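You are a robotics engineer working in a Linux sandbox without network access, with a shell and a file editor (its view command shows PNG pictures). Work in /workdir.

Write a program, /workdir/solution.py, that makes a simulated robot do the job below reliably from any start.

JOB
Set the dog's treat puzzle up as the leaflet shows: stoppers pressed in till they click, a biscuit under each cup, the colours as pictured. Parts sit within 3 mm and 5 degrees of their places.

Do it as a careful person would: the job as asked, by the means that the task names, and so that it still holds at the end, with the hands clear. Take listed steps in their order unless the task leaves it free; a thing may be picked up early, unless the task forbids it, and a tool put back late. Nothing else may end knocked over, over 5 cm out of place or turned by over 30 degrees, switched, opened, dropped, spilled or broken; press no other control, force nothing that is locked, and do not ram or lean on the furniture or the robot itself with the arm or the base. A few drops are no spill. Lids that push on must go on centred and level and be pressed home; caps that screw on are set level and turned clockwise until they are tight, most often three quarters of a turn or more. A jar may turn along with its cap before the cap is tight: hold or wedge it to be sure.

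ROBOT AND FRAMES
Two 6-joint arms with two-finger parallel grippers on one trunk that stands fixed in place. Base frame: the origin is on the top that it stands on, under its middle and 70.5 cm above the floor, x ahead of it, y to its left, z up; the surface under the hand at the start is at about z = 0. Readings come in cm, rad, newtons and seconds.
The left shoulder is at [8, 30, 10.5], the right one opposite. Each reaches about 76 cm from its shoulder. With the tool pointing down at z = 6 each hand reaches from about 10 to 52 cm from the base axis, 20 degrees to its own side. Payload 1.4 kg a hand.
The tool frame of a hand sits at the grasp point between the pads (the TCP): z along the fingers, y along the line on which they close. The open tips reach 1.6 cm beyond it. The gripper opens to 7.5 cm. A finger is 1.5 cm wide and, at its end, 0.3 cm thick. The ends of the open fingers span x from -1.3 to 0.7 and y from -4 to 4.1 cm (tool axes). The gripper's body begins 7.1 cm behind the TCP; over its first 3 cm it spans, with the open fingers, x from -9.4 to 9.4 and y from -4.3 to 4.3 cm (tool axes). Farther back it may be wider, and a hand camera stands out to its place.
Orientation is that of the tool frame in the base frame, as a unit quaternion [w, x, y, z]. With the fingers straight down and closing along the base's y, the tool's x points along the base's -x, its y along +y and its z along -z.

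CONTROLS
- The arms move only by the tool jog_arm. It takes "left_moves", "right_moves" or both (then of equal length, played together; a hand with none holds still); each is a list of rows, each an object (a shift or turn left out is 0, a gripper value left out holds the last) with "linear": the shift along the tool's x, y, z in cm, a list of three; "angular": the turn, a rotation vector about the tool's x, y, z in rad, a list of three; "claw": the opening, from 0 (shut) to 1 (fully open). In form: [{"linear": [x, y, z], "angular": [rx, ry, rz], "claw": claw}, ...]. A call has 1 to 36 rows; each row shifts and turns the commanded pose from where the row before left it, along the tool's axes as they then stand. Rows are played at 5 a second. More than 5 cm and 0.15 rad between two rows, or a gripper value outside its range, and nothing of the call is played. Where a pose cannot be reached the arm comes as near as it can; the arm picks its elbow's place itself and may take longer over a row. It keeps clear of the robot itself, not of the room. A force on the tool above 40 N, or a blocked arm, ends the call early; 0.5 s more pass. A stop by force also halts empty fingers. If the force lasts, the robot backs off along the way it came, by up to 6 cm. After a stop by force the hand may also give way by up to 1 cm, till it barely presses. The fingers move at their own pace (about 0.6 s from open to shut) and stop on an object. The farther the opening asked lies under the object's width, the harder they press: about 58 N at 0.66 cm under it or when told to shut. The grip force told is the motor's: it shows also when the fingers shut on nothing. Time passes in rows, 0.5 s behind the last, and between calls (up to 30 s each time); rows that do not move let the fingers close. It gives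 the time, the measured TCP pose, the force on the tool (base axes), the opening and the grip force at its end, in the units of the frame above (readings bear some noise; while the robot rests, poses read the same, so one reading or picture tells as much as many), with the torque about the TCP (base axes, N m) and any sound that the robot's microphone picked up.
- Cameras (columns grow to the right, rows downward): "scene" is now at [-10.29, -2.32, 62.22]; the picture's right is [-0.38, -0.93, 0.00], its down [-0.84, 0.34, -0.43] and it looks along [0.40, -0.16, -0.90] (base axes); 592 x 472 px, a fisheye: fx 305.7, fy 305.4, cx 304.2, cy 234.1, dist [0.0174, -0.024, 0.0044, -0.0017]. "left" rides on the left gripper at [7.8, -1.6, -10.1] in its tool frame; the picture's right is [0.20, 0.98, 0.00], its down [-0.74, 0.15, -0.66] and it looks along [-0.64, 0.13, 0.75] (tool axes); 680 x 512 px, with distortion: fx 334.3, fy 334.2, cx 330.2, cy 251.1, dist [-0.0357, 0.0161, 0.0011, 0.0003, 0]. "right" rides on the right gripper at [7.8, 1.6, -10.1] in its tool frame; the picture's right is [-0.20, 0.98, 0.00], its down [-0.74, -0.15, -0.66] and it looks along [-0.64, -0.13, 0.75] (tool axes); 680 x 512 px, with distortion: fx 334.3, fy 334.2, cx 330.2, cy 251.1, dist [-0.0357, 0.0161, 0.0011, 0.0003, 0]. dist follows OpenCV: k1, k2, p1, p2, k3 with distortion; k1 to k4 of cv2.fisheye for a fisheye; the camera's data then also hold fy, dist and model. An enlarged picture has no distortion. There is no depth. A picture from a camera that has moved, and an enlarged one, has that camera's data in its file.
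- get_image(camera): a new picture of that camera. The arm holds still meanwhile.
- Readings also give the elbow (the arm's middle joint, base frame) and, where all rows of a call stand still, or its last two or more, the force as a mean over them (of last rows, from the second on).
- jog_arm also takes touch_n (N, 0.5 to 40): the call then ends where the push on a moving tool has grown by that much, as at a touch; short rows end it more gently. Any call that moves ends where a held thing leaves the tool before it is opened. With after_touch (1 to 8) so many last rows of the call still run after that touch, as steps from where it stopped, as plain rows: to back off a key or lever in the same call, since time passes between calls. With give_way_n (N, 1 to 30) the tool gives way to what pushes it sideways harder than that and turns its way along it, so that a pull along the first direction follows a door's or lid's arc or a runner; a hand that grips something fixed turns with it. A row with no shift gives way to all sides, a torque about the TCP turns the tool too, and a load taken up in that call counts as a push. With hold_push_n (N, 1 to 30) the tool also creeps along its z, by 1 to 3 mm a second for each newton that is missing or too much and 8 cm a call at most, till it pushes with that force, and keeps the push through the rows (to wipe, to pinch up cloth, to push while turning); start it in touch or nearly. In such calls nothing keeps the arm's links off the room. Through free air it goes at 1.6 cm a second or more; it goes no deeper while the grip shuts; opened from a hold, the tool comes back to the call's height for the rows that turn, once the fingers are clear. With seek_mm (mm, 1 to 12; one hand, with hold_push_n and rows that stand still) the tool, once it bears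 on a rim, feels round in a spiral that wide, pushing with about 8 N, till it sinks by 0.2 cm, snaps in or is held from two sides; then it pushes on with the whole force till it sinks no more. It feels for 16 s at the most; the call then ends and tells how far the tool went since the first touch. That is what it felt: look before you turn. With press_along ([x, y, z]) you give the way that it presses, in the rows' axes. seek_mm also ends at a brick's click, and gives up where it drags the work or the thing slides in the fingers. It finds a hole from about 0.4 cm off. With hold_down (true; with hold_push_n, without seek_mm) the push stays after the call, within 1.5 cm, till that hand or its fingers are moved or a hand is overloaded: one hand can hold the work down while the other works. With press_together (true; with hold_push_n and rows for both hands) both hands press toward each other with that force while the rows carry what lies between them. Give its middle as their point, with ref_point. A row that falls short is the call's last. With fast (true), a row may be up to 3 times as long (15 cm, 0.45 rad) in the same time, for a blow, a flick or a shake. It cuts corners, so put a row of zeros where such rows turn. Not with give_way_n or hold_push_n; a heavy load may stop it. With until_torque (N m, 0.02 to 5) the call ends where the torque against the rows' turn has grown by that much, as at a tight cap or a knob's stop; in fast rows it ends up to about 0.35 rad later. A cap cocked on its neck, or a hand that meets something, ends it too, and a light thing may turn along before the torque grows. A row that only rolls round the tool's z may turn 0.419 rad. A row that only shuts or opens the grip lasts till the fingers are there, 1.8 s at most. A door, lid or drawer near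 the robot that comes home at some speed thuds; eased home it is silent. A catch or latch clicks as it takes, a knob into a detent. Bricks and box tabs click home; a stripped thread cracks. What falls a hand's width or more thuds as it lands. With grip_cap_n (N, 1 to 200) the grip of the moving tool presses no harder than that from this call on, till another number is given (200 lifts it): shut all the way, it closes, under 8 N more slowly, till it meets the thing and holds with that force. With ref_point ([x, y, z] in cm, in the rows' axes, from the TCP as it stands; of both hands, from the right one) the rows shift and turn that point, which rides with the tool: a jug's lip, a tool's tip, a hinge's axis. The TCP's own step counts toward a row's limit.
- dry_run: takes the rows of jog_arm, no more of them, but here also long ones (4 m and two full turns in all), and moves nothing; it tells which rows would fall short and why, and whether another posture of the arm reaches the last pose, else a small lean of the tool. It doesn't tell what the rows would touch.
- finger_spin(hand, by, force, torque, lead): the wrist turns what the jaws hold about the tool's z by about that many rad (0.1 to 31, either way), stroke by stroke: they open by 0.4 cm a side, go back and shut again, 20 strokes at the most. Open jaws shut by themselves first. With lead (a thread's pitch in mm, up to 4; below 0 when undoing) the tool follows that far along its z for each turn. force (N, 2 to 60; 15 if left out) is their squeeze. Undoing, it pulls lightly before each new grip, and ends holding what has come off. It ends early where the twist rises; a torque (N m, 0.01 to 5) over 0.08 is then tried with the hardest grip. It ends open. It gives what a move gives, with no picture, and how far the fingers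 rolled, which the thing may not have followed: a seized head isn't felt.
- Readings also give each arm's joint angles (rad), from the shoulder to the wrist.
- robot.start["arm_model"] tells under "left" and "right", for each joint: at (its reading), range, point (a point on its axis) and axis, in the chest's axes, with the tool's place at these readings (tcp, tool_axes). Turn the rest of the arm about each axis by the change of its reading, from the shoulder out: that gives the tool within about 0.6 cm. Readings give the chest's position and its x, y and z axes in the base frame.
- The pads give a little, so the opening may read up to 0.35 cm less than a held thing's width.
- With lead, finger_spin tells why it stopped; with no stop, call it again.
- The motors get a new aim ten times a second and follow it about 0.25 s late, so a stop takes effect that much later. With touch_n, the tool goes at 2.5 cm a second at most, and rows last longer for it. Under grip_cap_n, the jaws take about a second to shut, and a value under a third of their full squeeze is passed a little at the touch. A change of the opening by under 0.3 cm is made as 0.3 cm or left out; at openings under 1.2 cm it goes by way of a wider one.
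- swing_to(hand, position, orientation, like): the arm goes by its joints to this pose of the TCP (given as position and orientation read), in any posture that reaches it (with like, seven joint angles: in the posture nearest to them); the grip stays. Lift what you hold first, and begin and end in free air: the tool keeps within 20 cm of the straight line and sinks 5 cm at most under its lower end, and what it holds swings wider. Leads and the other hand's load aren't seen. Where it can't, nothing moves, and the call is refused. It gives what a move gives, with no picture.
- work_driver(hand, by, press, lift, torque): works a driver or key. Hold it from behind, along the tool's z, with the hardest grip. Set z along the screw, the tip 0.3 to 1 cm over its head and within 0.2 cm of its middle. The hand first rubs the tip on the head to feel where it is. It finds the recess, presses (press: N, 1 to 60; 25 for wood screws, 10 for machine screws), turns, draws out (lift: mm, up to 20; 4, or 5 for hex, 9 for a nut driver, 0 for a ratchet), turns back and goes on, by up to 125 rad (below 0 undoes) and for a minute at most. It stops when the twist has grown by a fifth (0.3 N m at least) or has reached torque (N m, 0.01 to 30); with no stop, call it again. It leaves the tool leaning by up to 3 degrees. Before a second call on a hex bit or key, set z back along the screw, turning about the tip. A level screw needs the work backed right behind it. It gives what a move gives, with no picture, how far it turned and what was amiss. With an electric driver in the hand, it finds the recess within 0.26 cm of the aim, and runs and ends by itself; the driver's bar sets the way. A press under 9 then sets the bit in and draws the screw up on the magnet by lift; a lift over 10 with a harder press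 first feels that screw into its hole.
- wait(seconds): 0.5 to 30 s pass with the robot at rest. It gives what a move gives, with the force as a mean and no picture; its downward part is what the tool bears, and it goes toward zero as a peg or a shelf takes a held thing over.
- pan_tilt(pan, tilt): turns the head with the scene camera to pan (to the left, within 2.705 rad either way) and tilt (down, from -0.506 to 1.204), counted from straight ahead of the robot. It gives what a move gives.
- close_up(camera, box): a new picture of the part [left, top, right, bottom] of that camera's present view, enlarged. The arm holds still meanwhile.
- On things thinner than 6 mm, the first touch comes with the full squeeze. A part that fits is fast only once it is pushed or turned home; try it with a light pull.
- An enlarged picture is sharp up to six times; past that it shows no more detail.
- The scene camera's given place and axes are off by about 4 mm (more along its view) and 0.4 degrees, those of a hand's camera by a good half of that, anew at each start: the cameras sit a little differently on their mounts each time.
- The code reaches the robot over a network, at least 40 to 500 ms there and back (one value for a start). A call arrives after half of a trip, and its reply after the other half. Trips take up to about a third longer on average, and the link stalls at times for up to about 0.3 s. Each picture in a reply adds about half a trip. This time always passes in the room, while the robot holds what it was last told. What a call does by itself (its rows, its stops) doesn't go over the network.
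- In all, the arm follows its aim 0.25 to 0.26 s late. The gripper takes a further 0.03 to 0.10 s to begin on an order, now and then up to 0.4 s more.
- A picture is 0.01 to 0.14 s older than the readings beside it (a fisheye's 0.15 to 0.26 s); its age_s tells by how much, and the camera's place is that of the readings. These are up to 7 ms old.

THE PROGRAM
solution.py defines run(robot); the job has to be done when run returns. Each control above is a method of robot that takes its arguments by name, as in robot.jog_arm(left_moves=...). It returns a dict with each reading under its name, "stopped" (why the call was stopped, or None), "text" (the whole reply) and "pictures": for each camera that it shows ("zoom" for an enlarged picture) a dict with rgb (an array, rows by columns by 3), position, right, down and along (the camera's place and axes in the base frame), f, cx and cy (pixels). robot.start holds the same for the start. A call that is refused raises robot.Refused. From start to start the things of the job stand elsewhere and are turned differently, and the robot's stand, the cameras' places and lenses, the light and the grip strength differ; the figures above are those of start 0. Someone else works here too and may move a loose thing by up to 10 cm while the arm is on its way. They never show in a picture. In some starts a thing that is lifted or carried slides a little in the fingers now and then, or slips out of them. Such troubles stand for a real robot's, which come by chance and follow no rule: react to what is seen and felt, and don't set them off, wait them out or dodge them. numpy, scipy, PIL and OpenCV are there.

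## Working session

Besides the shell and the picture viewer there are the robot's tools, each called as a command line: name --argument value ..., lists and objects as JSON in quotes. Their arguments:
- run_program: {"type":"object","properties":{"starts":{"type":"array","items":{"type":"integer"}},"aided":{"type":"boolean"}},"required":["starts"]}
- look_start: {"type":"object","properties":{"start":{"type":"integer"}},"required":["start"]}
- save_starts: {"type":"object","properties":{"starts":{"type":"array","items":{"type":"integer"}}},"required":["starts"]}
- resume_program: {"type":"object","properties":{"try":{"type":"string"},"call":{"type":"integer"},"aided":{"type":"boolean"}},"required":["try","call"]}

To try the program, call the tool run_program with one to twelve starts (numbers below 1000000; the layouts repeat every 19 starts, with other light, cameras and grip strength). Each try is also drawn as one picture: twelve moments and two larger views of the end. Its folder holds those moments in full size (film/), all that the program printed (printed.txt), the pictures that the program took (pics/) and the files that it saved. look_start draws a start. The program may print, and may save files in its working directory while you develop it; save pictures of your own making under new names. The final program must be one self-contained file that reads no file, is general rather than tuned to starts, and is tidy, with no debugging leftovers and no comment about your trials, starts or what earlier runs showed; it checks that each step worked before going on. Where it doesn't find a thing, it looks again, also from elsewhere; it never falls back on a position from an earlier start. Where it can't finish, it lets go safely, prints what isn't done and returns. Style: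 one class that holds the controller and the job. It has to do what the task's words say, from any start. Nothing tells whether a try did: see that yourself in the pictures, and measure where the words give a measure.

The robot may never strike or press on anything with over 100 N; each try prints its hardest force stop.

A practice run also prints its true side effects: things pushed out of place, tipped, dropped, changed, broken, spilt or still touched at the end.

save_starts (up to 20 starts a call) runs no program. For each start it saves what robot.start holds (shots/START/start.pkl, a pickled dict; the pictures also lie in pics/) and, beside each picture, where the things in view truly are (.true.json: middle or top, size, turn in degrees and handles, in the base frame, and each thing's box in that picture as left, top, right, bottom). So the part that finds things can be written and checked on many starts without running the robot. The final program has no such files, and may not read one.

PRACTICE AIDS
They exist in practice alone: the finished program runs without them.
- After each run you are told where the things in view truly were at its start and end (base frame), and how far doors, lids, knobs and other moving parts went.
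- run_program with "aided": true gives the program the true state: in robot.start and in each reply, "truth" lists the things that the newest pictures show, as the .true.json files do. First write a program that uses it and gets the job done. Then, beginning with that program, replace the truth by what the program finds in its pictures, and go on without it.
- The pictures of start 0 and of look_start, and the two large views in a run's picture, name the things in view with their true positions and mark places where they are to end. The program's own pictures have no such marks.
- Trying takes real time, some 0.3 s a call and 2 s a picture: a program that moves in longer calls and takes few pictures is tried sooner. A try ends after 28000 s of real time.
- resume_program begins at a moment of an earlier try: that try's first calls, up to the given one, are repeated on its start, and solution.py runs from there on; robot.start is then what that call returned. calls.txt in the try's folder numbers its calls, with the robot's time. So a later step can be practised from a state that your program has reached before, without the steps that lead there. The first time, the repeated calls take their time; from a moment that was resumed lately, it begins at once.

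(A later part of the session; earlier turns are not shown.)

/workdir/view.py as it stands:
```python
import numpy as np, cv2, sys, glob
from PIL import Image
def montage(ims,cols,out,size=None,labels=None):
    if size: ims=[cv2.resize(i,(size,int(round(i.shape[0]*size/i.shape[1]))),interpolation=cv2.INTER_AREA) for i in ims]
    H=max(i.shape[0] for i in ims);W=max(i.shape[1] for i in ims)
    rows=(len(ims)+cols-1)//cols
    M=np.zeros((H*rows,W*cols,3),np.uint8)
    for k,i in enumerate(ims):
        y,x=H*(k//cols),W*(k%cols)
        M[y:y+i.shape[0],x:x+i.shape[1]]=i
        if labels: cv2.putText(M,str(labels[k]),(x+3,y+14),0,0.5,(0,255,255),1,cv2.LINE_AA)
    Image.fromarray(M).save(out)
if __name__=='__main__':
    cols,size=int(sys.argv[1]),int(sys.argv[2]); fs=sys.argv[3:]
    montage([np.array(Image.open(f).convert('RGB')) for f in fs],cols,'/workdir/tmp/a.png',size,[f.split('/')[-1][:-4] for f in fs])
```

```bash
cd /workdir && cat src/d_job.py
```

```text
# ---------------------------------------------------------------- the job

SEEN, FOUND = 0.33, 0.42


class TreatPuzzle:
    """Moves the arms, keeps track of the parts and builds the puzzle.

    A step that goes wrong raises RuntimeError; `fit_in` then looks again and repeats it.
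    """

    def __init__(self, robot):
        self.robot = robot
        self.arms = [make_arm(robot.start, name) for name in ("left", "right")]
        self.board = self.leaflet = None
        self.loose, self.placed = [], []
        self.note(robot.start)

    # ------------------------------------------------------------ what stands where

    def things(self, *without):
        """Everything known that stands or is held, as (shape, pose)."""
        items = [self.board, self.leaflet, *self.loose, *self.placed]
        return [(item.kind, self.pose_of(item)) for item in items if item and all(item is not w for w in without)]

    def pose_of(self, item):
        return self.board.T @ item.seat if hasattr(item, "seat") else item.T

    def missing(self):
        kinds = list(KIT)
        for item in self.loose + self.placed + [arm.held for arm in self.arms if arm.held]:
            del kinds[next(i for i, kind in enumerate(kinds) if kind is item.kind)]
        return kinds

    def room(self, arm, tool, hand, obstacles):
        """The free distance round a hand and what it holds."""
        bodies = [(hand, tool)] + ([(arm.held.kind, tool @ arm.held.grip)] if arm.held else [])
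        lowest = min(carry(T, body.points)[:, 2].min() for body, T in bodies)
        return clearance(bodies, obstacles + ROBOT), lowest

    # ------------------------------------------------------------ moving

    def note(self, reply):
        for arm in self.arms:
            joints = np.array(reply[arm.name + "_joint angles"])[arm.moving]
            self.note_pose(arm, read_tool(reply, arm.name), joints)
            arm.gap, arm.force = reply[arm.name + "_finger_gap"], np.array(reply[arm.name + "_ft_force"])
            arm.outline, arm.hand = gripper(round(arm.gap, 1), arm.side)

    @staticmethod
    def note_pose(arm, read, joints):
        for _ in range(2):
            now, jacobian = forward(arm, joints)
            joints = joints + np.linalg.lstsq(jacobian, difference(now, read), rcond=1e-4)[0]
        arm.q = joints + arm.offsets

    def jog(self, arm, rows, **options):
        """Plays rows and returns the last reply; it ends early where the robot stops."""
        arm.parked = False
        for first in range(0, len(rows), 36):
            reply = self.robot.jog_arm(**{arm.name + "_moves": rows[first:first + 36]}, **options)
            self.note(reply)
            if reply["stopped"] or "out of reach" in reply["text"]:
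                break
        return reply

    def move(self, arm, target, tolerance=0.3, pace=1.5, **options):
        """Moves the tool straight to a pose and tells whether nothing stopped it."""
        for _ in range(3):
            path = glide(arm, arm.q, target, pace)
            if self.jog(arm, rows_along(arm, path), **options)["stopped"]:
                return False
            if np.linalg.norm(difference(tool_at(arm), tool_at(arm, path[-1]))[:3]) < tolerance:
                break
        return True

    def travel(self, arm, target, gap=None):
        """Lifts the hand as far as needed to pass over everything, and brings it down to a pose."""
        start, goal, obstacles = tool_at(arm), solve(arm, target), self.things()
        floor = 17 if self.missing() else 2.5
        hand = gripper(max(arm.gap, gap or 0), arm.side)[1]
        best = None
        for height in range(6, 36, 3):
            up, down = (glide(arm, q, shift(z=max(0, height - T[2, 3])) @ T) for q, T in ((arm.q, start), (goal, target)))
            across = sweep(up[-1], down[-1])
            rooms = np.array([self.room(arm, tool_at(arm, q), hand, obstacles) for q in across[::2] + across[-1:]])
            spare = min(rooms[:, 0].min() - 1.8, rooms[:, 1].min() - floor)
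            if best is None or spare > best[0] + 0.1:
                best = spare, up + across + down[::-1]
            if spare >= 0:
                break
        rows = rows_along(arm, best[1])
        if gap is not None:
            rows[len(rows) // 2]["claw"] = gap / 7.5
        reply = self.jog(arm, rows)
        if reply["stopped"] or np.linalg.norm(difference(tool_at(arm), tool_at(arm, goal))[:3]) > 3:
            raise RuntimeError(f"the {arm.name} arm was stopped on its way")

    def set_gap(self, arm, gap, **options):
        self.jog(arm, [{"claw": min(gap / 7.5, 1.0)}, {}, {}], **options)

    def park(self, arm):
        if not arm.parked:
            yaw = 70 * arm.side
            self.travel(arm, tool_pose(arm.points[0] * [1, 1, 0] + carry(level((0, 0, 0), yaw), (23, 0, 22)), yaw, 24))
            arm.parked = True

    def use(self, arm):
        for other in self.arms:
            if other is not arm:
                self.park(other)

    def rise(self, arm):
        """Lifts a hand out from among the things, leaning it back only as it comes clear."""
        tool = tool_at(arm)
        yaw = bearing(arm, tool[:3, 3])
        position = tool[:3, 3] + carry(level((0, 0, 0), yaw), 0.8 * X)
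        self.move(arm, shift(*(np.r_[position[:2], 22] - tool[:3, 3])) @ tool, tolerance=2)

    # ------------------------------------------------------------ seeing

    def look(self, arm):
        view = make_view(self.robot.get_image(camera=arm.name)["pictures"][arm.name])
        self.note_pose(arm, view.T @ inverse(arm.read_mount), arm.q - arm.offsets)
        view.T, view.hiders = tool_at(arm) @ arm.mount, [(arm.outline, tool_at(arm))]
        return view

    def overview(self, point, width):
        """An enlarged picture from the head of the stretch of table round a point."""
        camera = make_view(self.robot.start["pictures"]["scene"])
        sight = np.asarray(point) - camera.T[:3, 3]
        down = np.arctan2(-sight[2], np.hypot(sight[0], sight[1]))
        self.note(self.robot.pan_tilt(pan=float(np.arctan2(sight[1], sight[0])), tilt=float(min(down, 1.2))))
        half = camera.f[0] * np.arctan(width / 2 / np.linalg.norm(sight))
        box = np.r_[np.maximum(camera.centre - half, 0), np.minimum(camera.centre + half, camera.size)]
        return make_view(self.robot.close_up(camera="scene", box=box.astype(int).tolist())["pictures"]["zoom"])

    def look_at(self, arm, point):
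        """Takes a picture of a point on the table from as near as is safe."""
        self.use(arm)
        for distance in (13, 17, 21, 25):
            target = tool_pose(point, bearing(arm, point), 18) @ shift(z=-distance)
            room, lowest = self.room(arm, tool_at(arm, solve(arm, target)), arm.hand, self.things())
            if room > 2.5 and (lowest > 17 or point is self.board_middle()):
                break
        self.travel(arm, target)
        return self.look(arm)

    def detect(self, view, kind, attitudes, places, count, others, threshold=FOUND, spread=(1, 1, 0.25, 0.4, 0.4, 10)):
        """Up to `count` poses at which the picture clearly shows a thing of this kind."""
        fits = []
        for guess in search(view, kind, attitudes, places, count + 4):
            if clearance([(kind, guess)], others, 0) > -1:
                fits.append(fit([view], kind, guess, spread, 2.5 * kind.grain, others))
        poses = []
        for result in sorted(fits, key=lambda r: -r.share):
            free = clearance([(kind, result.T)], others + [(kind, T) for T in poses], 0) > -0.6
            if free and len(poses) < count and self.shows(view, kind, result, others, threshold, 0.5):
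                poses.append(result.T)
        return poses

    @staticmethod
    def shows(view, kind, result, others, threshold=SEEN, least=0.1):
        return result.share > threshold and result.sight > least and colour_match(view, kind, result.T, others) > 0.5

    def spot(self, view, kind, count, x_range=(10, 48), y_range=(-66, 50), threshold=FOUND):
        attitudes = [level((0, 0, 0), yaw) for yaw in (range(-90, 90, 10) if kind.period == 180 else [0])]
        places = table_places(x_range, y_range, TRAY_FLOOR, 1.3 * kind.grain)
        spread = 1, 1, 0.25, 0.4, 0.4, 10 if kind.period == 180 else 0.1
        return self.detect(view, kind, attitudes, places, count, self.things(), threshold, spread)

    def find_fixed(self, kind, points, width, yaws):
        """Finds the board or the leaflet with the head's camera."""
        for point in points:
            view = self.overview(point, width)
            places = table_places((10, 60), (-45, 45), 0, 1.3 * kind.grain)
            attitudes = [level((0, 0, 0), yaw) for yaw in yaws]
            for T in self.detect(view, kind, attitudes, places, 1, [], FOUND, (2, 2, 0.4, 0.3, 0.3, 5)):
                item = SimpleNamespace(kind=kind, T=level((*T[:2, 3], 0), heading(T)))
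                view.T = item.T @ inverse(T) @ view.T
                return item, view
        raise RuntimeError(f"the {kind.name} is nowhere to be seen")

    def read_leaflet(self):
        """The cups in the order of the wells, as the leaflet's view from above has them."""
        self.leaflet, view = self.find_fixed(LEAFLET, [(50, 15, 10), (50, -10, 10), (45, 30, 10)], 62, range(-30, 31, 3))
        patch = table_places((-0.3, 0.31), (-0.6, 0.61), 0, 0.15) @ [[1, 0, 1.8], [0, 1, 0], [0, 0, 1]]
        colours = [seen_colours(view, carry(self.leaflet.T, patch + well)) for well in PICTURED_WELLS]
        hues = [unit(np.median(chroma(disc), axis=0)) for disc in colours]
        matches = [([hue @ unit(chroma(kind.colours[0])) for hue, kind in zip(hues, order)], order) for order in permutations(CUPS)]
        match, order = max(matches, key=lambda m: sum(m[0]))
        if min(match) < np.cos(25 * DEG):
            raise RuntimeError("the leaflet's colours cannot be read")
        return order

    def board_middle(self):
        return carry(self.board.T, Z * BOARD_TOP)

    def collect(self, view):
        for kind in {kind.name: kind for kind in self.missing()}.values():
            count = sum(other is kind for other in self.missing())
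            self.loose += [SimpleNamespace(kind=kind, T=T) for T in self.spot(view, kind, count)]

    def survey(self, hands=True):
        """Finds all loose parts anew, from one viewpoint after another till none is missing."""
        for arm in self.arms:
            self.park(arm)
        self.loose = []
        for point in (29, 22, 2), (29, -42, 5), (29, -10, 2):
            if self.missing():
                self.collect(self.overview(point, 46))
        left, right = self.arms
        for arm, point in (right, (30, -44, 0)), (left, (29, 24, 0)), (right, (28, -56, 0)), (right, (30, -30, 0)), (left, (30, 8, 0)):
            if hands and self.missing():
                self.collect(self.look_at(arm, np.array(point, float)))

    def calibrate(self, arm):
        """Finds the camera's place from the fingers, and the joints' offsets from a view of the board."""
        self.use(arm)
        point = self.board_middle()
        self.travel(arm, tool_pose(point, bearing(arm, point), 18) @ shift(z=-13))
        view = self.look(arm)
        hiders, view.hiders = view.hiders, []
        fingers = fit([view], arm.outline, tool_at(arm), (0.2, 0.2, 0.2, 0.1, 0.1, 0.1), 0.7, pivot=np.eye(4))
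        arm.mount = inverse(fingers.T) @ view.T
        view.T, view.hiders = tool_at(arm) @ arm.mount, hiders
        best = None
        wrist = inverse(self.board.T) @ tool_at(arm) @ shift(z=-12)
        for turn_ in [np.array(v) * 3.5 * DEG for v in np.ndindex(3, 3, 3)]:
            start = self.board.T @ wrist @ turn(turn_ - 3.5 * DEG) @ inverse(wrist)
            result = fit([view], BOARD, self.board.T, (1, 1, 1, 4, 4, 4), 1.2, start=start, pivot=wrist)
            if best is None or result.share > best.share:
                best = result
        if not self.shows(view, BOARD, best, [], FOUND):
            raise RuntimeError("the board is not where it was")
        true = self.board.T @ inverse(best.T) @ tool_at(arm)
        q = solve(arm, true, arm.q, margin=-1)
        arm.offsets, arm.q = arm.offsets + q - arm.q, q

    def track(self, view, item, reach):
        """Measures a loose part again; if it has been moved, looks round its old place."""
        kind, others = item.kind, self.things(item)
        spread = 1, 1, 0.5, 0.7, 0.7, 6 if kind.period == 180 else 0.1
        result = fit([view], kind, item.T, spread, reach, others)
        if self.shows(view, kind, result, others, FOUND):
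            item.T = result.T
            return
        self.loose = [other for other in self.loose if other is not item]
        x, y = item.T[:2, 3]
        for item.T in self.spot(view, kind, 1, (x - 12, x + 12), (y - 12, y + 12), SEEN):
            self.loose.append(item)
            return
        raise RuntimeError(f"the {kind.name} is not where it was")

    def measure_held(self, arm, view, reach):
        item, tool = arm.held, tool_at(arm)
        others = self.things()
        result = fit([view], item.kind, tool @ item.taken, (0.6, 0.08, 0.6, 1, 8, 0.7), reach, others,
                     start=tool @ item.grip, pivot=inverse(item.taken))
        if not self.shows(view, item.kind, result, others):
            raise RuntimeError(f"the {item.kind.name} is not seen in the fingers")
        item.grip = inverse(tool) @ result.T
        return result.T

    def measure_seat(self, view, kind, seat, hiders, reach):
        """Where the seat is now, from the board and the parts that it holds."""
        uprights = [item for item in self.placed if item.kind is UPRIGHT]
        framed = len(uprights) == len(MORTISES)
        others = self.things(self.board, *(uprights if framed else ())) + hiders
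        model = FRAME if framed else BOARD
        result = fit([view], model, self.board.T, (0.5, 0.5, 0.3, 0.3, 0.3, 1.5), reach, others)
        if kind is STOPPER:
            bottle = min((item for item in self.placed if item.kind is BOTTLE), key=lambda item: abs(item.seat[1, 3] - seat[1, 3]))
            others = self.things(bottle) + hiders
            result = fit([view], BOTTLE, result.T @ bottle.seat, (0.2, 0.3, 0.2, 0.7, 4, 1), reach, others, pivot=shift(z=6.66))
            if not self.shows(view, BOTTLE, result, others):
                raise RuntimeError("the bottle is not where it was")
            return result.T @ inverse(bottle.seat) @ seat
        if not self.shows(view, model, result, others):
            raise RuntimeError("the board is not where it was")
        self.board.T = result.T
        return result.T @ seat

    # ------------------------------------------------------------ planning

    def best_turn(self, arm, kind, T, grip, hand, lift, obstacles):
        """The cost and the turn, of those that leave a part at T as it is, that suit the arm best."""
        options = []
        for yaw in range(0, 360, kind.period):
            twist = turn(Z * yaw * DEG)
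            tool = T @ twist @ grip
            if abs(wrap(heading(tool) + 180 - bearing(arm, tool[:3, 3]))) < 115:
                q = solve(arm, tool, margin=0.07)
                raised = shift(z=lift) @ tool
                if reaches(arm, tool, q) and reaches(arm, raised, solve(arm, raised, q, margin=0.04)):
                    cost = ((q[4] - np.pi / 2) / 0.6) ** 2 + q[5] ** 2
                    if kind is STOPPER and lift > 2:
                        cost += 6 * (tool[:3, 1] @ self.board.T[:3, 1]) ** 2
                    options.append((cost, twist))
        best = np.inf, None
        for cost, twist in sorted(options, key=lambda option: option[0]):
            if cost < best[0]:
                tool = T @ twist @ grip
                room = clearance([(hand, tool)], obstacles + ROBOT, 1.5)
                if room > 0.1 and carry(tool, hand.points)[:, 2].min() > 0.3:
                    best = min(best, (cost + 5 * (1.5 - room) ** 2, twist), key=lambda option: option[0])
        return best

    def plan(self, item, seat):
        """The arm and the grasp with which a part can both be taken and be put in its seat."""
        kind, best = item.kind, (np.inf, None, None)
        for arm in sorted(self.arms, key=lambda arm: abs(arm.points[0, 1] - item.T[1, 3])):
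            for grasp in sorted(kind.grasps, key=lambda grasp: grasp.cost):
                if grasp.cost < best[0]:
                    put, _ = self.best_turn(arm, kind, self.board.T @ seat, grasp.T, gripper(grasp.width + 0.8, arm.side)[1], kind.hover, self.things(item))
                if grasp.cost + put < best[0]:
                    take, twist = self.best_turn(arm, kind, item.T, grasp.T, gripper(grasp.width + 2, arm.side)[1], 1, self.things(item))
                    if grasp.cost + put + take < best[0]:
                        best = grasp.cost + put + take, arm, SimpleNamespace(T=twist @ grasp.T, width=grasp.width)
        if best[1] is None:
            raise RuntimeError(f"neither arm can bring the {kind.name} to its place")
        return best[1:]

    # ------------------------------------------------------------ handling

    def standoff(self, kind, T, tool):
        """The pose, drawn back along the fingers, at which their tips are well above the part."""
        top = carry(T, kind.points)[:, 2].max()
        return tool @ shift(z=-(top + 4.5 - tool[2, 3]) / max(-tool[2, 2], 0.6))

    def take(self, item, seat):
        kind = item.kind
        arm, grasp = self.plan(item, seat)
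        self.use(arm)
        for _ in range(4):
            planned = item.T
            self.travel(arm, self.standoff(kind, item.T, item.T @ grasp.T), grasp.width + 2)
            self.track(self.look(arm), item, 1.2)
            error = difference(planned, item.T)
            if np.linalg.norm(error[:3]) < 2 and np.linalg.norm(error[3:]) < 12 * DEG:
                break
            arm, grasp = self.plan(item, seat)
            self.use(arm)
        self.move(arm, self.standoff(kind, item.T, item.T @ grasp.T), 0.4)
        self.move(arm, item.T @ grasp.T @ shift(z=-1.8), touch_n=12)
        before = item.T
        self.track(self.look(arm), item, 0.5)
        if np.linalg.norm(difference(before, item.T)[:3]) > 1:
            raise RuntimeError(f"the {kind.name} has moved")
        self.move(arm, item.T @ grasp.T, 0.15, touch_n=10)
        self.set_gap(arm, 0, grip_cap_n=kind.force)
        if abs(arm.gap - grasp.width) > 0.6:
            raise RuntimeError(f"the fingers missed the {kind.name}")
        self.loose = [other for other in self.loose if other is not item]
        grip = inverse(tool_at(arm)) @ item.T
        item.taken = item.grip = shift(y=-carry(grip, carry(grasp.T, PAD))[1]) @ grip
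        item.width, arm.held = grasp.width, item
        self.move(arm, shift(z=3) @ tool_at(arm), 1.0, pace=1.0)
        self.check_grip(arm)
        self.measure_held(arm, self.look(arm), 0.6)
        return arm

    def check_grip(self, arm):
        if arm.gap < arm.held.width - 0.8:
            name, arm.held = arm.held.kind.name, None
            raise RuntimeError(f"the {name} has slipped out of the fingers")

    def measure(self, arm, seat, reach):
        """The poses of the held part and of its seat, from one picture."""
        self.check_grip(arm)
        view = self.look(arm)
        held = self.measure_held(arm, view, reach)
        return held, self.measure_seat(view, arm.held.kind, seat, [(arm.held.kind, held)], reach)

    def bring(self, arm, goal, height, **options):
        return self.move(arm, shift(z=height) @ goal @ inverse(arm.held.grip), **options)

    def align(self, arm, seat, height):
        """Brings the held part to `height` straight above its seat and returns the seat's pose."""
        for _ in range(7):
            held, goal = self.measure(arm, seat, 0.6)
            error = difference(held, goal)
            if np.hypot(error[0], error[1]) < arm.held.kind.play and np.linalg.norm(error[3:]) < 1.5 * DEG and abs(error[2] + height) < 0.5:
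                break
            self.bring(arm, goal, height, tolerance=0.08)
        return goal

    def put(self, arm, seat):
        item, kind = arm.held, arm.held.kind
        hand = gripper(item.width + 0.8, arm.side)[1]
        _, twist = self.best_turn(arm, kind, self.board.T @ seat, inverse(item.grip), hand, kind.hover, self.things())
        if twist is None:
            raise RuntimeError(f"the {kind.name} has turned in the fingers")
        seat = seat @ twist
        self.travel(arm, shift(z=kind.hover) @ self.board.T @ seat @ inverse(item.grip))
        for attempt in range(4):
            goal = self.align(arm, seat, kind.entry + 0.5)
            self.bring(arm, goal, -0.15, tolerance=0.5, pace=0.4, touch_n=6)
            held, goal = self.measure(arm, seat, 0.4)
            if kind is STOPPER:
                self.press(arm)
                held, goal = self.measure(arm, seat, 0.4)
            error = difference(held, goal)
            if abs(error[2]) < 0.2 and np.hypot(error[0], error[1]) < 0.3:
                break
            self.bring(arm, goal, kind.entry + 1.0)
        else:
            raise RuntimeError(f"the {kind.name} does not go in")
        self.set_gap(arm, item.width + 0.8)
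        arm.held = None
        self.placed.append(SimpleNamespace(kind=kind, seat=seat))
        self.move(arm, self.standoff(kind, goal, tool_at(arm)), 1.5)

    def press(self, arm):
        down = (-Z @ tool_at(arm)[:3, :3]).tolist()
        self.jog(arm, [{}] * 12, hold_push_n=28, press_along=down)

    def fit_in(self, kind, seat):
        items = [item for item in self.loose if item.kind is kind]
        item = min(items, key=lambda item: np.linalg.norm((item.T - self.board.T @ seat)[:2, 3]))
        self.put(self.take(item, seat), seat)

    def build(self):
        for arm in self.arms:
            self.rise(arm)
        for arm in self.arms:
            self.park(arm)
        self.board, _ = self.find_fixed(BOARD, [(28, -8, 0), (28, 12, 0), (28, -28, 0)], 50, range(-45, 46, 3))
        cups = self.read_leaflet()
        self.survey(hands=False)
        for arm in self.arms:
            self.calibrate(arm)
        if self.missing():
            self.survey()
        steps = [(UPRIGHT, seat) for seat in MORTISES] + [(BOTTLE, seat) for seat in CRADLES]
        steps += [(STOPPER, seat @ MOUTH) for seat in CRADLES] + [(BISCUIT, seat) for seat in WELLS[::-1]]
        steps += list(zip(cups, WELLS))[::-1]
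        for kind, seat in steps:
            self.fit_in(kind, seat)
        for arm in self.arms:
            self.park(arm)


def run(robot):
    TreatPuzzle(robot).build()
```

```bash
cd /workdir && cat src/z_dev.py && cat show.py && cat ed.py && ls runs runs/012_start0
```

```text
# ======== development only
import pickle, time, traceback
from PIL import Image
np.set_printoptions(precision=2, suppress=True, linewidth=200)
LOG = open("log.txt", "w")
STATE = SimpleNamespace(calls=0, fits=[], rgb={}, t=0.0, quiet=False, pics=[], draw={})


def log(*a):
    print(f"[{STATE.calls}]", *a, file=LOG, flush=True)


def D6(d):
    return np.r_[d[:3], np.degrees(d[3:])]


class Proxy:
    def __init__(self, robot):
        self._r, self.start, self.Refused = robot, robot.start, robot.Refused

    def __getattr__(self, name):
        def call(**kw):
            STATE.calls += 1
            r = getattr(self._r, name)(**kw)
            if r.get("pictures"):
                STATE.pics.append(STATE.calls)
            if name == "jog_arm":
                h = "left" if "left_moves" in kw else "right"
                extra = [l for l in r["text"].split("\n") if not l.startswith(("left_", "right_", "time_s", "chest", "head", "left joints", "right joints"))]
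                log("jog", h, len(kw[h + "_moves"]), {k: v for k, v in kw.items() if "moves" not in k and k != "press_along"}, "t", r["time_s"], "P", r[h + "_position"], "F", r[h + "_ft_force"], "gap", r[h + "_finger_gap"], r[h + "_gripper_force"], *extra)
            return r
        return call


_make_view, _fit = make_view, fit


def make_view(picture):
    v = _make_view(picture)
    v.n = STATE.calls
    v.pic = {k: x for k, x in picture.items() if k != "rgb"}
    return v


def fit(views, part, guess, spread, reach, others=(), start=None, pivot=None):
    r = _fit(views, part, guess, spread, reach, others, start, pivot)
    name = getattr(part, "name", "fingers")
    if not STATE.quiet:
        log("  fit", name, "share %.2f sight %.2f" % (r.share, r.sight), "col %.2f" % (colour_match(views[0], part, r.T, others) if part.colours else 0), "at", r.T[:3, 3], "yaw %.1f tilt %.1f" % (heading(r.T), tilt(r.T)), "d", D6(difference(guess if start is None else start, r.T)))
        for v in views:
            s, o, _ = visible_edges(part, r.T, v.T[:3, 3])
            k = in_sight(v, carry(r.T, s[:, :3]), others); s, o = s[k], o[k]
            STATE.draw.setdefault(v.n, []).append((project(v, carry(r.T, s[:, :3])).astype(np.float32), o, r.share))
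        STATE.fits.append(dict(views=[(v.n, v.T, [(float(h.solids[2].corners[:, 1].min() * 2), T) for h, T in v.hiders]) for v in views], part="frame" if part is FRAME else name, guess=guess, spread=spread, reach=reach, start=start, pivot=pivot, T=r.T, share=r.share,
                               others=[(getattr(k, "name", None), T) for k, T in others]))
    return r


class Dev(TreatPuzzle):
    def calibrate(self, arm):
        super().calibrate(arm)
        log("calibrated", arm.name, np.degrees(arm.offsets), (inverse(arm.read_mount) @ arm.mount)[:3, 3])

    def plan(self, item, seat):
        t = time.time()
        arm, grasp = super().plan(item, seat)
        T = item.T @ grasp.T
        log("PLAN", item.kind.name, item.T[:3, 3], arm.name, "yaw %.0f lean %.0f" % (wrap(heading(T) + 180), 180 - tilt(T)), "%.1fs" % (time.time() - t))
        return arm, grasp

    def measure(self, arm, seat, reach):
        held, goal = super().measure(arm, seat, reach)
        log("MEASURE", arm.held.kind.name, "off", D6(difference(goal, held)), "grip", D6(difference(arm.held.taken, arm.held.grip)))
        return held, goal


def run(robot):
    t = time.time()
    try:
        Dev(Proxy(robot)).build()
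    except Exception:
        log(traceback.format_exc())
        print(traceback.format_exc()[-600:])
    finally:
        print("calls", STATE.calls, "real %.0f s, cpu %.0f s" % (time.time() - t, time.process_time()))
        pickle.dump((STATE.fits, STATE.draw, STATE.pics), open("fits.pkl", "wb"))
"""show.py run cols size n1 n2 ...  : pictures with the fits drawn in"""
import sys,glob,pickle,numpy as np,cv2
from PIL import Image
from view import montage
run=sorted(glob.glob(f'/workdir/runs/{sys.argv[1]}*'))[-1]
fits,draw,pics=pickle.load(open(run+'/fits.pkl','rb'))
files=dict(zip(pics,sorted((f for f in glob.glob(run+'/pics/*.png') if '/000_' not in f),key=lambda f:int(f.split('/')[-1].split('_')[0]))))
ims=[];ns=[]
args=sys.argv[4:] or sorted(draw)
for a in args:
    n=int(str(a).split(':')[0]); box=[int(x) for x in str(a).split(':')[1].split(',')] if ':' in str(a) else None
    k=files[n]
    im=np.array(Image.open(k).convert('RGB')); sc=1; x0=y0=0
    if box: x0,y0,x1,y1=box; sc=int(sys.argv[3])/(x1-x0); im=cv2.resize(im[y0:y1,x0:x1],None,fx=sc,fy=sc,interpolation=cv2.INTER_CUBIC)
    for px,o,s in draw.get(n,[]):
        if s<float(__import__('os').environ.get('MIN',0)): continue
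        for u,kk in zip((px-[x0,y0]+.5)*sc-.5,o):
            if abs(u).max()<3000: cv2.circle(im,(int(round(u[0]*16)),int(round(u[1]*16))),11,((0,255,0) if s>.42 else (255,0,255)) if kk else (0,90,255),-1,cv2.LINE_AA,4)
    ims.append(im);ns.append(n)
montage(ims,int(sys.argv[2]),'/workdir/tmp/a.png',int(sys.argv[3]),ns)
def sub(f,*pairs):
    f='/workdir/'+f; s=open(f).read()
    for a,b in pairs:
        assert a in s,(f,a)
        s=s.replace(a,b)
    open(f,'w').write(s)
def cut(f,a,b,new):
    f='/workdir/'+f; s=open(f).read(); i=s.index(a); j=s.index(b,i+1) if b else len(s)
    open(f,'w').write(s[:i]+new+s[j:])
runs:
002_start1
003_start0
004_start0
005_start0
006_start0
007_start0
008_start0
009_start0
010_start0
011_start0
012_start0

runs/012_start0:
calls.txt
film
film.png
fits.pkl
log.txt
pics
printed.txt
solution.py
```

```bash
cd /workdir && grep -n "" runs/012_start0/log.txt | sed -n '/^[0-9]*:\[7[5-9]\]/,$p' | cut -c1-260 | head -150
```

```text
254:[75]   fit upright share 0.40 sight 0.39 col 0.98 at [35.23 -8.71  1.13] yaw 7.9 tilt 0.2 d [ 0.07 -0.01  0.03 -0.08 -0.49  0.07]
255:[75]   fit board share 0.70 sight 0.27 col 0.97 at [30.16 -9.44  0.2 ] yaw 8.1 tilt 0.2 d [-0.08  0.09  0.01  0.15 -0.08  0.36]
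256:[75] MEASURE upright off [ 0.11  0.03  0.05  0.05 -0.45 -0.12] grip [-0.03  0.08 -0.01 -0.34 -0.28  0.38]
257:[76] jog right 3 {} t 185.2 P [34.45, -7.85, 10.91] F [0.3, -0.1, 0.5] gap 2.42 0.0
258:[77] jog right 7 {} t 187.3 P [30.86, -8.33, 19.29] F [-0.1, 0.2, -1.1] gap 2.42 0.0
259:[77] PLAN upright [ 35.53 -49.93   0.39] right yaw -1 lean 22 0.1s
260:[78] jog right 28 {} t 193.7 P [32.34, -49.34, 19.08] F [-0.6, 0.4, -0.7] gap 3.61 0.1
261:[79]   fit upright share 0.52 sight 1.00 col 0.93 at [ 35.47 -50.25   0.58] yaw -0.4 tilt 1.0 d [-0.06 -0.32  0.18 -0.38 -0.18  0.53]
262:[80] jog right 1 {} t 195.0 P [32.34, -49.58, 19.16] F [0.9, -0.7, 2.0] gap 3.61 0.1
263:[81] jog right 5 {'touch_n': 12} t 198.7 P [35.05, -49.62, 12.54] F [0.0, 0.0, -0.3] gap 3.61 0.1
264:[82]   fit upright share 0.47 sight 1.00 col 0.83 at [ 35.79 -50.17   0.63] yaw 0.1 tilt 1.3 d [ 0.32  0.09  0.05 -0.07 -0.84  0.56]
265:[83] jog right 2 {'touch_n': 10} t 200.6 P [35.87, -49.64, 10.62] F [-1.2, 0.1, 0.0] gap 3.61 0.1
266:[84] jog right 1 {'touch_n': 10} t 201.5 P [35.91, -49.43, 10.51] F [0.9, -1.9, 0.4] gap 3.61 0.1
267:[85] jog right 1 {'touch_n': 10} t 202.4 P [35.83, -49.45, 10.51] F [0.6, -0.4, 0.0] gap 3.61 0.0
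268:[86] jog right 3 {'grip_cap_n': 55} t 203.9 P [35.85, -49.45, 10.51] F [0.2, -0.6, 0.6] gap 1.52 58.1
269:[87] jog right 3 {} t 205.2 P [35.6, -49.25, 12.87] F [-0.7, -0.1, -2.0] gap 1.52 58.4
270:[88]   fit upright share 0.54 sight 0.60 col 0.90 at [ 35.48 -50.02   2.59] yaw 0.3 tilt 1.1 d [-0.02 -0.12 -0.6  -0.4  -0.24  0.14]
271:[89] jog right 22 {} t 211.0 P [36.03, -16.11, 15.0] F [1.5, -0.6, 0.3] gap 1.52 57.3
272:[90]   fit upright share 0.36 sight 0.62 col 0.98 at [ 36.48 -16.98   4.58] yaw 7.2 tilt 0.9 d [-0.04  0.02  0.1  -0.   -1.21 -0.62]
273:[90]   fit board share 0.58 sight 0.16 col 0.57 at [29.94 -9.42  0.01] yaw 8.1 tilt 0.3 d [-0.23  0.02 -0.19 -0.12 -0.07 -0.01]
274:[90] MEASURE upright off [ 0.43 -0.05  3.66 -0.22 -1.   -0.86] grip [ 0.25 -0.09  0.45  0.7  -1.43  0.24]
275:[91] jog right 2 {} t 212.5 P [35.65, -16.23, 13.61] F [0.6, -0.4, 0.0] gap 1.52 57.8
276:[92] jog right 1 {} t 213.4 P [35.66, -16.07, 13.58] F [0.0, -0.3, 0.2] gap 1.52 58.4
277:[93] jog right 1 {} t 214.3 P [35.82, -16.05, 13.34] F [-1.6, -0.2, -0.9] gap 1.52 58.0
278:[94]   fit upright share 0.39 sight 0.62 col 0.98 at [ 36.08 -16.76   2.95] yaw 8.4 tilt 0.2 d [-0.   -0.02  0.   -0.12 -0.01  0.24]
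279:[94]   fit board share 0.60 sight 0.18 col 0.86 at [30.01 -9.49  0.01] yaw 7.9 tilt 0.1 d [ 0.07 -0.07 -0.    0.15 -0.04 -0.19]
280:[94] MEASURE upright off [-0.02  0.27  2.04  0.27 -0.01  0.52] grip [ 0.25 -0.11  0.44  0.72 -1.42 -0.03]
281:[95] jog right 1 {} t 215.7 P [35.82, -16.21, 13.24] F [-0.1, -0.2, -0.2] gap 1.52 58.3
282:[96] jog right 1 {} t 216.6 P [35.83, -16.26, 13.23] F [-0.6, -0.1, -0.6] gap 1.52 57.9
283:[97] jog right 1 {} t 217.5 P [35.81, -16.3, 13.28] F [-0.5, -0.8, -2.0] gap 1.52 58.3
284:[98]   fit upright share 0.40 sight 0.62 col 0.98 at [ 36.04 -17.09   2.9 ] yaw 7.7 tilt 0.4 d [-0.    0.02 -0.    0.11  0.03 -0.05]
285:[98]   fit board share 0.65 sight 0.15 col 0.83 at [29.97 -9.46  0.04] yaw 7.8 tilt 0.2 d [-0.03  0.03  0.03 -0.14 -0.03 -0.02]
286:[98] MEASURE upright off [-0.02 -0.09  1.95  0.15  0.29 -0.1 ] grip [ 0.25 -0.09  0.44  0.64 -1.4   0.06]
287:[99] jog right 6 {'touch_n': 6} t 220.0 P [35.9, -16.2, 12.25] F [0.1, -0.9, -0.4] gap 1.52 58.0 stopped in row 6 (right hand): the force on the tool changed by as much as was asked; the commanded pose now lies on the row's line, as far along as the tool g
288:[100]   fit upright share 0.38 sight 0.48 col 0.99 at [ 36.17 -17.02   2.02] yaw 8.0 tilt 0.2 d [-0.01 -0.03  0.18 -0.18  0.11  0.14]
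289:[100]   fit board share 0.56 sight 0.15 col 0.87 at [29.81 -9.4   0.12] yaw 8.0 tilt 0.2 d [-0.16  0.06  0.08 -0.04 -0.07  0.14]
290:[100] MEASURE upright off [ 0.26 -0.09  0.97  0.09  0.18  0.03] grip [ 0.21 -0.11  0.27  0.74 -1.27 -0.13]
291:[101] jog right 2 {} t 221.6 P [35.67, -16.19, 13.35] F [-1.8, -0.8, -1.8] gap 1.52 58.0
292:[102] jog right 1 {} t 222.8 P [35.64, -16.1, 13.95] F [0.9, 0.4, 1.2] gap 1.52 58.2
293:[103]   fit upright share 0.37 sight 0.61 col 0.99 at [ 35.96 -16.87   3.68] yaw 7.8 tilt 0.2 d [-0.08  0.01 -0.02  0.06  0.4  -0.09]
294:[103]   fit board share 0.59 sight 0.20 col 0.80 at [29.97 -9.37 -0.  ] yaw 8.1 tilt 0.2 d [ 0.16  0.03 -0.12  0.05 -0.01  0.11]
295:[103] MEASURE upright off [-0.13  0.02  2.76  0.06  0.16 -0.3 ] grip [ 0.29 -0.09  0.26  0.66 -0.88 -0.01]
296:[104] jog right 1 {} t 224.1 P [35.68, -16.1, 13.3] F [0.6, 0.0, 0.9] gap 1.52 58.1
297:[105] jog right 1 {} t 225.1 P [35.71, -16.12, 13.16] F [-1.5, -1.1, -1.0] gap 1.52 57.8
298:[106] jog right 1 {} t 225.9 P [35.75, -16.06, 13.32] F [-1.1, -0.5, -2.2] gap 1.52 58.3
299:[107]   fit upright share 0.38 sight 0.61 col 0.98 at [ 36.11 -16.84   3.08] yaw 8.2 tilt 0.3 d [-0.01  0.01  0.    0.08  0.01 -0.12]
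300:[107]   fit board share 0.60 sight 0.17 col 0.75 at [29.93 -9.42  0.  ] yaw 8.1 tilt 0.2 d [-0.03 -0.04  0.   -0.02 -0.    0.04]
301:[107] MEASURE upright off [ 0.05  0.09  2.15  0.18 -0.3   0.07] grip [ 0.29 -0.08  0.26  0.63 -0.88  0.13]
302:[108] jog right 6 {'touch_n': 6} t 228.3 P [35.74, -15.97, 12.31] F [0.0, -0.4, -0.4] gap 1.52 58.4 stopped in row 6 (right hand): the force on the tool changed by as much as was asked; the commanded pose now lies on the row's line, as far along as the too
303:[109]   fit upright share 0.41 sight 0.49 col 0.98 at [ 36.22 -16.79   2.1 ] yaw 8.5 tilt 0.8 d [ 0.08 -0.01  0.02 -0.1  -0.4   0.18]
304:[109]   fit board share 0.56 sight 0.17 col 0.91 at [29.97 -9.45  0.01] yaw 8.1 tilt 0.2 d [ 0.04 -0.03  0.01  0.05  0.18 -0.04]
305:[109] MEASURE upright off [ 0.12  0.17  1.19  0.08 -0.97  0.36] grip [ 0.21 -0.11  0.27  0.71 -1.26 -0.1 ]
306:[110] jog right 1 {} t 229.6 P [35.83, -16.06, 13.57] F [-2.1, 0.0, -1.5] gap 1.52 58.2
307:[111]   fit upright share 0.35 sight 0.61 col 0.98 at [ 35.91 -16.85   3.35] yaw 8.3 tilt 0.8 d [-0.08  0.01 -0.01  0.07  0.4  -0.1 ]
308:[111]   fit board share 0.61 sight 0.17 col 0.83 at [29.97 -9.43 -0.  ] yaw 8.0 tilt 0.2 d [-0.01  0.02 -0.02  0.04 -0.05 -0.13]
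309:[111] MEASURE upright off [-0.16  0.11  2.45 -0.23  0.62  0.37] grip [ 0.29 -0.08  0.25  0.62 -0.88  0.04]
310:[112] jog right 1 {} t 230.9 P [35.99, -16.12, 13.22] F [0.2, 1.2, 0.1] gap 1.52 57.8
311:[113] jog right 1 {} t 231.8 P [35.69, -16.25, 13.01] F [1.1, 1.2, 0.1] gap 1.52 57.8
312:[114] jog right 1 {} t 232.7 P [35.7, -16.16, 13.11] F [0.6, 1.0, -1.2] gap 1.52 57.7
313:[115]   fit upright share 0.41 sight 0.61 col 0.98 at [ 35.97 -17.02   2.83] yaw 7.9 tilt 0.3 d [-0.    0.01 -0.01  0.07  0.08 -0.11]
314:[115]   fit board share 0.57 sight 0.20 col 0.83 at [30.   -9.45 -0.01] yaw 7.9 tilt 0.2 d [ 0.04 -0.02 -0.01 -0.1  -0.08 -0.1 ]
315:[115] MEASURE upright off [-0.13 -0.04  1.92  0.08  0.26  0.05] grip [ 0.3  -0.07  0.26  0.59 -0.81  0.17]
316:[116] jog right 1 {} t 234.1 P [35.73, -16.15, 13.14] F [0.7, -0.2, 0.5] gap 1.52 58.0
317:[117] jog right 1 {} t 235.1 P [35.75, -16.15, 13.15] F [0.2, -0.2, -0.9] gap 1.52 58.0
318:[118]   fit upright share 0.40 sight 0.61 col 0.98 at [ 36.05 -16.96   2.88] yaw 7.8 tilt 0.2 d [ 0.    0.   -0.    0.01 -0.01  0.03]
319:[118]   fit board share 0.63 sight 0.15 col 0.83 at [29.93 -9.4   0.06] yaw 8.0 tilt 0.3 d [-0.08  0.06  0.07 -0.13  0.07  0.1 ]
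320:[118] MEASURE upright off [ 0.02 -0.04  1.89  0.21 -0.01 -0.16] grip [ 0.29 -0.07  0.26  0.57 -0.82  0.15]
321:[119] jog right 6 {'touch_n': 6} t 237.4 P [35.92, -16.07, 11.48] F [-0.2, -1.0, -0.7] gap 1.52 57.8
322:[120]   fit upright share 0.42 sight 0.46 col 0.99 at [ 36.28 -16.9    1.22] yaw 7.8 tilt 0.3 d [-0.04 -0.   -0.01 -0.02  0.2   0.01]
323:[120]   fit board share 0.56 sight 0.18 col 0.90 at [29.96 -9.43 -0.02] yaw 8.0 tilt 0.1 d [ 0.03 -0.03 -0.08  0.21 -0.07  0.07]
324:[120] MEASURE upright off [ 0.21  0.05  0.33  0.06 -0.3  -0.26] grip [ 0.34 -0.07  0.25  0.56 -0.62  0.15]
325:[121] jog right 2 {} t 238.9 P [35.73, -16.2, 13.31] F [-1.5, -1.0, -2.4] gap 1.52 58.3
326:[122] jog right 1 {} t 239.8 P [35.79, -16.13, 13.55] F [-0.5, -0.5, -1.7] gap 1.52 58.7
327:[123]   fit upright share 0.38 sight 0.61 col 0.98 at [ 36.09 -16.84   3.32] yaw 8.3 tilt 0.1 d [ 0.05 -0.    0.01 -0.02 -0.26  0.05]
328:[123]   fit board share 0.60 sight 0.15 col 0.78 at [29.92 -9.35  0.06] yaw 8.0 tilt 0.2 d [-0.04  0.08  0.08 -0.1   0.07  0.  ]
329:[123] MEASURE upright off [ 0.06  0.02  2.35  0.14 -0.23  0.25] grip [ 0.29 -0.08  0.26  0.59 -0.87  0.08]
330:[124] jog right 7 {'touch_n': 6} t 242.5 P [35.83, -16.19, 12.16] F [-1.8, -0.7, -1.9] gap 1.52 58.0 stopped in row 7 (right hand): the force on the tool changed by as much as was asked; the commanded pose now lies on the row's line, as far along as the to
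331:[125]   fit upright share 0.42 sight 0.48 col 0.94 at [ 36.34 -16.91   1.93] yaw 8.3 tilt 1.2 d [ 0.08 -0.    0.02 -0.03 -0.43  0.08]
332:[125]   fit board share 0.53 sight 0.21 col 0.95 at [29.98 -9.43  0.  ] yaw 8.1 tilt 0.3 d [ 0.06 -0.08 -0.06  0.11  0.16  0.09]
333:[125] MEASURE upright off [ 0.23  0.03  1.04  0.11 -1.45  0.13] grip [ 0.21 -0.09  0.27  0.65 -1.28 -0.04]
334:[126] jog right 1 {} t 243.8 P [35.91, -16.06, 13.45] F [-1.7, -0.7, -1.6] gap 1.52 57.3
335:[126] Traceback (most recent call last):
336:  File "solution.py", line 1206, in run
337:    Dev(Proxy(robot)).build()
338:    ~~~~~~~~~~~~~~~~~~~~~~~^^
339:  File "solution.py", line 1118, in build
340:    self.fit_in(kind, seat)
341:    ~~~~~~~~~~~^^^^^^^^^^^^
342:  File "solution.py", line 1100, in fit_in
343:    self.put(self.take(item, seat), seat)
344:    ~~~~~~~~^^^^^^^^^^^^^^^^^^^^^^^^^^^^^
345:  File "solution.py", line 1087, in put
346:    raise RuntimeError(f"the {kind.name} does not go in")
347:RuntimeError: the upright does not go in
348:
```

View /workdir/runs/012_start0/film.png

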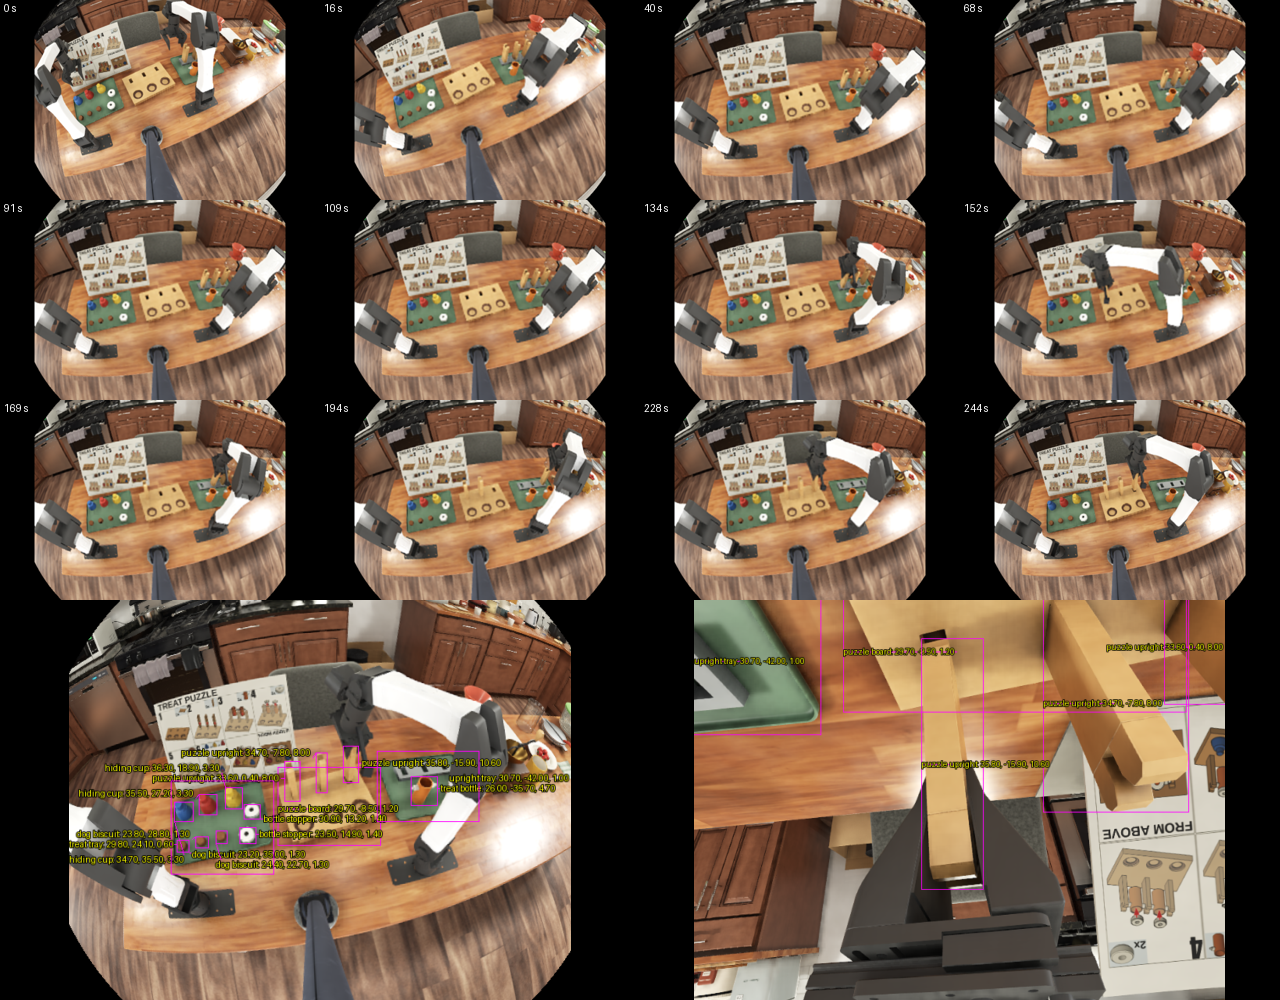

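```bash
cd /workdir && python3 show.py 012 3 520 98:180,0,520,255 100:180,0,520,255 109:180,0,520,255 118:180,0,520,255 120:180,0,520,255 125:180,0,520,255; grep -n "^\[\(4[0-9]\|5[0-9]\|6[0-9]\|7[0-5]\)\]" runs/012_start0/log.txt | grep -v " fit " | cut -c1-420; sed -n 97,101p runs/012_start0/calls.txt | cut -c1-1500
```

```text
204:[40] jog right 1 {'touch_n': 10} t 134.5 P [35.78, -34.5, 10.61] F [1.5, -0.6, 0.9] gap 3.6 0.0
205:[41] jog right 3 {'grip_cap_n': 55} t 136.0 P [35.72, -34.49, 10.46] F [0.6, -0.4, 0.1] gap 1.52 58.1
206:[42] jog right 3 {} t 137.3 P [35.56, -34.38, 13.0] F [0.0, 0.2, -1.2] gap 1.52 57.3
208:[44] jog right 22 {} t 142.9 P [32.69, 0.48, 14.54] F [0.4, 1.1, 0.0] gap 1.52 57.9
211:[45] MEASURE upright off [-0.25  0.22  3.59 -0.17 -1.23 -0.33] grip [ 0.02  0.02  0.01 -0.12  0.12  0.08]
212:[46] jog right 2 {} t 144.4 P [33.01, 0.42, 13.07] F [0.8, -0.4, 0.4] gap 1.52 58.1
213:[47] jog right 1 {} t 145.3 P [33.3, 0.09, 12.94] F [1.0, 0.7, -0.3] gap 1.52 57.7
214:[48] jog right 1 {} t 146.2 P [33.22, 0.18, 12.88] F [0.6, 0.2, -0.3] gap 1.52 57.8
217:[49] MEASURE upright off [-0.11  0.04  1.92  0.05  0.22  0.23] grip [ 0.02  0.01  0.01 -0.04  0.07 -0.02]
218:[50] jog right 1 {} t 147.5 P [33.31, 0.18, 12.97] F [-0.9, -0.3, -0.5] gap 1.52 58.0
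221:[51] MEASURE upright off [-0.03  0.05  2.    0.06  0.22  0.24] grip [ 0.02  0.    0.01 -0.02  0.12 -0.05]
222:[52] jog right 6 {'touch_n': 6} t 149.8 P [33.25, 0.27, 10.98] F [0.5, 1.5, 1.8] gap 1.52 58.3
225:[53] MEASURE upright off [ 0.04 -0.02  0.03 -0.1  -0.05  0.06] grip [ 0.03  0.01 -0.02  0.05 -0.14  0.08]
226:[54] jog right 3 {} t 151.7 P [33.41, 0.25, 10.9] F [0.6, 1.0, 0.5] gap 2.42 0.1
227:[55] jog right 7 {} t 153.8 P [30.21, -0.26, 19.41] F [-0.3, -0.1, -0.4] gap 2.42 0.1
228:[55] PLAN upright [ 36.01 -42.92   0.21] right yaw -1 lean 22 0.1s
229:[56] jog right 28 {} t 160.2 P [32.41, -42.24, 18.78] F [0.5, 0.4, 0.3] gap 3.61 0.0
231:[58] jog right 1 {} t 161.5 P [32.31, -42.11, 19.04] F [-0.1, -0.5, -0.3] gap 3.61 0.0
232:[59] jog right 5 {'touch_n': 12} t 165.1 P [35.15, -41.91, 12.67] F [0.2, 0.7, 0.7] gap 3.61 0.0
233:[60] jog right 1 {'touch_n': 12} t 166.1 P [35.16, -42.04, 12.23] F [-0.6, -0.2, 1.2] gap 3.61 0.1
235:[62] jog right 2 {'touch_n': 10} t 167.8 P [35.64, -42.18, 10.61] F [-0.7, 0.2, -0.5] gap 3.61 0.1
236:[63] jog right 3 {'grip_cap_n': 55} t 169.2 P [35.64, -42.17, 10.5] F [-1.0, -0.1, 0.1] gap 1.53 57.9
237:[64] jog right 3 {} t 170.6 P [35.44, -42.04, 13.2] F [0.6, -1.3, -0.3] gap 1.53 58.2
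239:[66] jog right 23 {} t 176.4 P [34.53, -8.12, 14.53] F [0.0, -0.6, 0.2] gap 1.52 59.0
242:[67] MEASURE upright off [ 0.43 -0.29  3.66 -0.74 -1.1  -0.64] grip [ 0.03  0.11 -0.01 -0.54  0.16  0.51]
243:[68] jog right 2 {} t 177.9 P [34.34, -7.9, 13.02] F [-0.4, 0.2, 0.2] gap 1.52 57.6
244:[69] jog right 1 {} t 178.8 P [34.27, -7.9, 12.87] F [1.4, 0.9, 0.1] gap 1.52 57.8
245:[70] jog right 1 {} t 179.7 P [34.33, -7.98, 12.87] F [-0.3, -0.5, -1.0] gap 1.52 57.8
248:[71] MEASURE upright off [-0.07  0.08  1.98 -0.05  0.19  0.32] grip [ 0.04  0.1  -0.02 -0.45  0.17  0.46]
249:[72] jog right 1 {} t 181.0 P [34.38, -8.04, 12.87] F [-0.3, -0.2, 0.1] gap 1.52 58.1
252:[73] MEASURE upright off [-0.01 -0.02  1.97  0.07  0.21  0.41] grip [ 0.04  0.1  -0.02 -0.45  0.19  0.49]
253:[74] jog right 6 {'touch_n': 6} t 183.3 P [34.35, -7.98, 10.95] F [0.5, 0.2, 2.0] gap 1.52 58.3
256:[75] MEASURE upright off [ 0.11  0.03  0.05  0.05 -0.45 -0.12] grip [-0.03  0.08 -0.01 -0.34 -0.28  0.38]
97 217.5 s jog_arm
98 217.8 s get_image
99 220.0 s jog_arm
100 220.3 s get_image
101 221.6 s jog_arm
```

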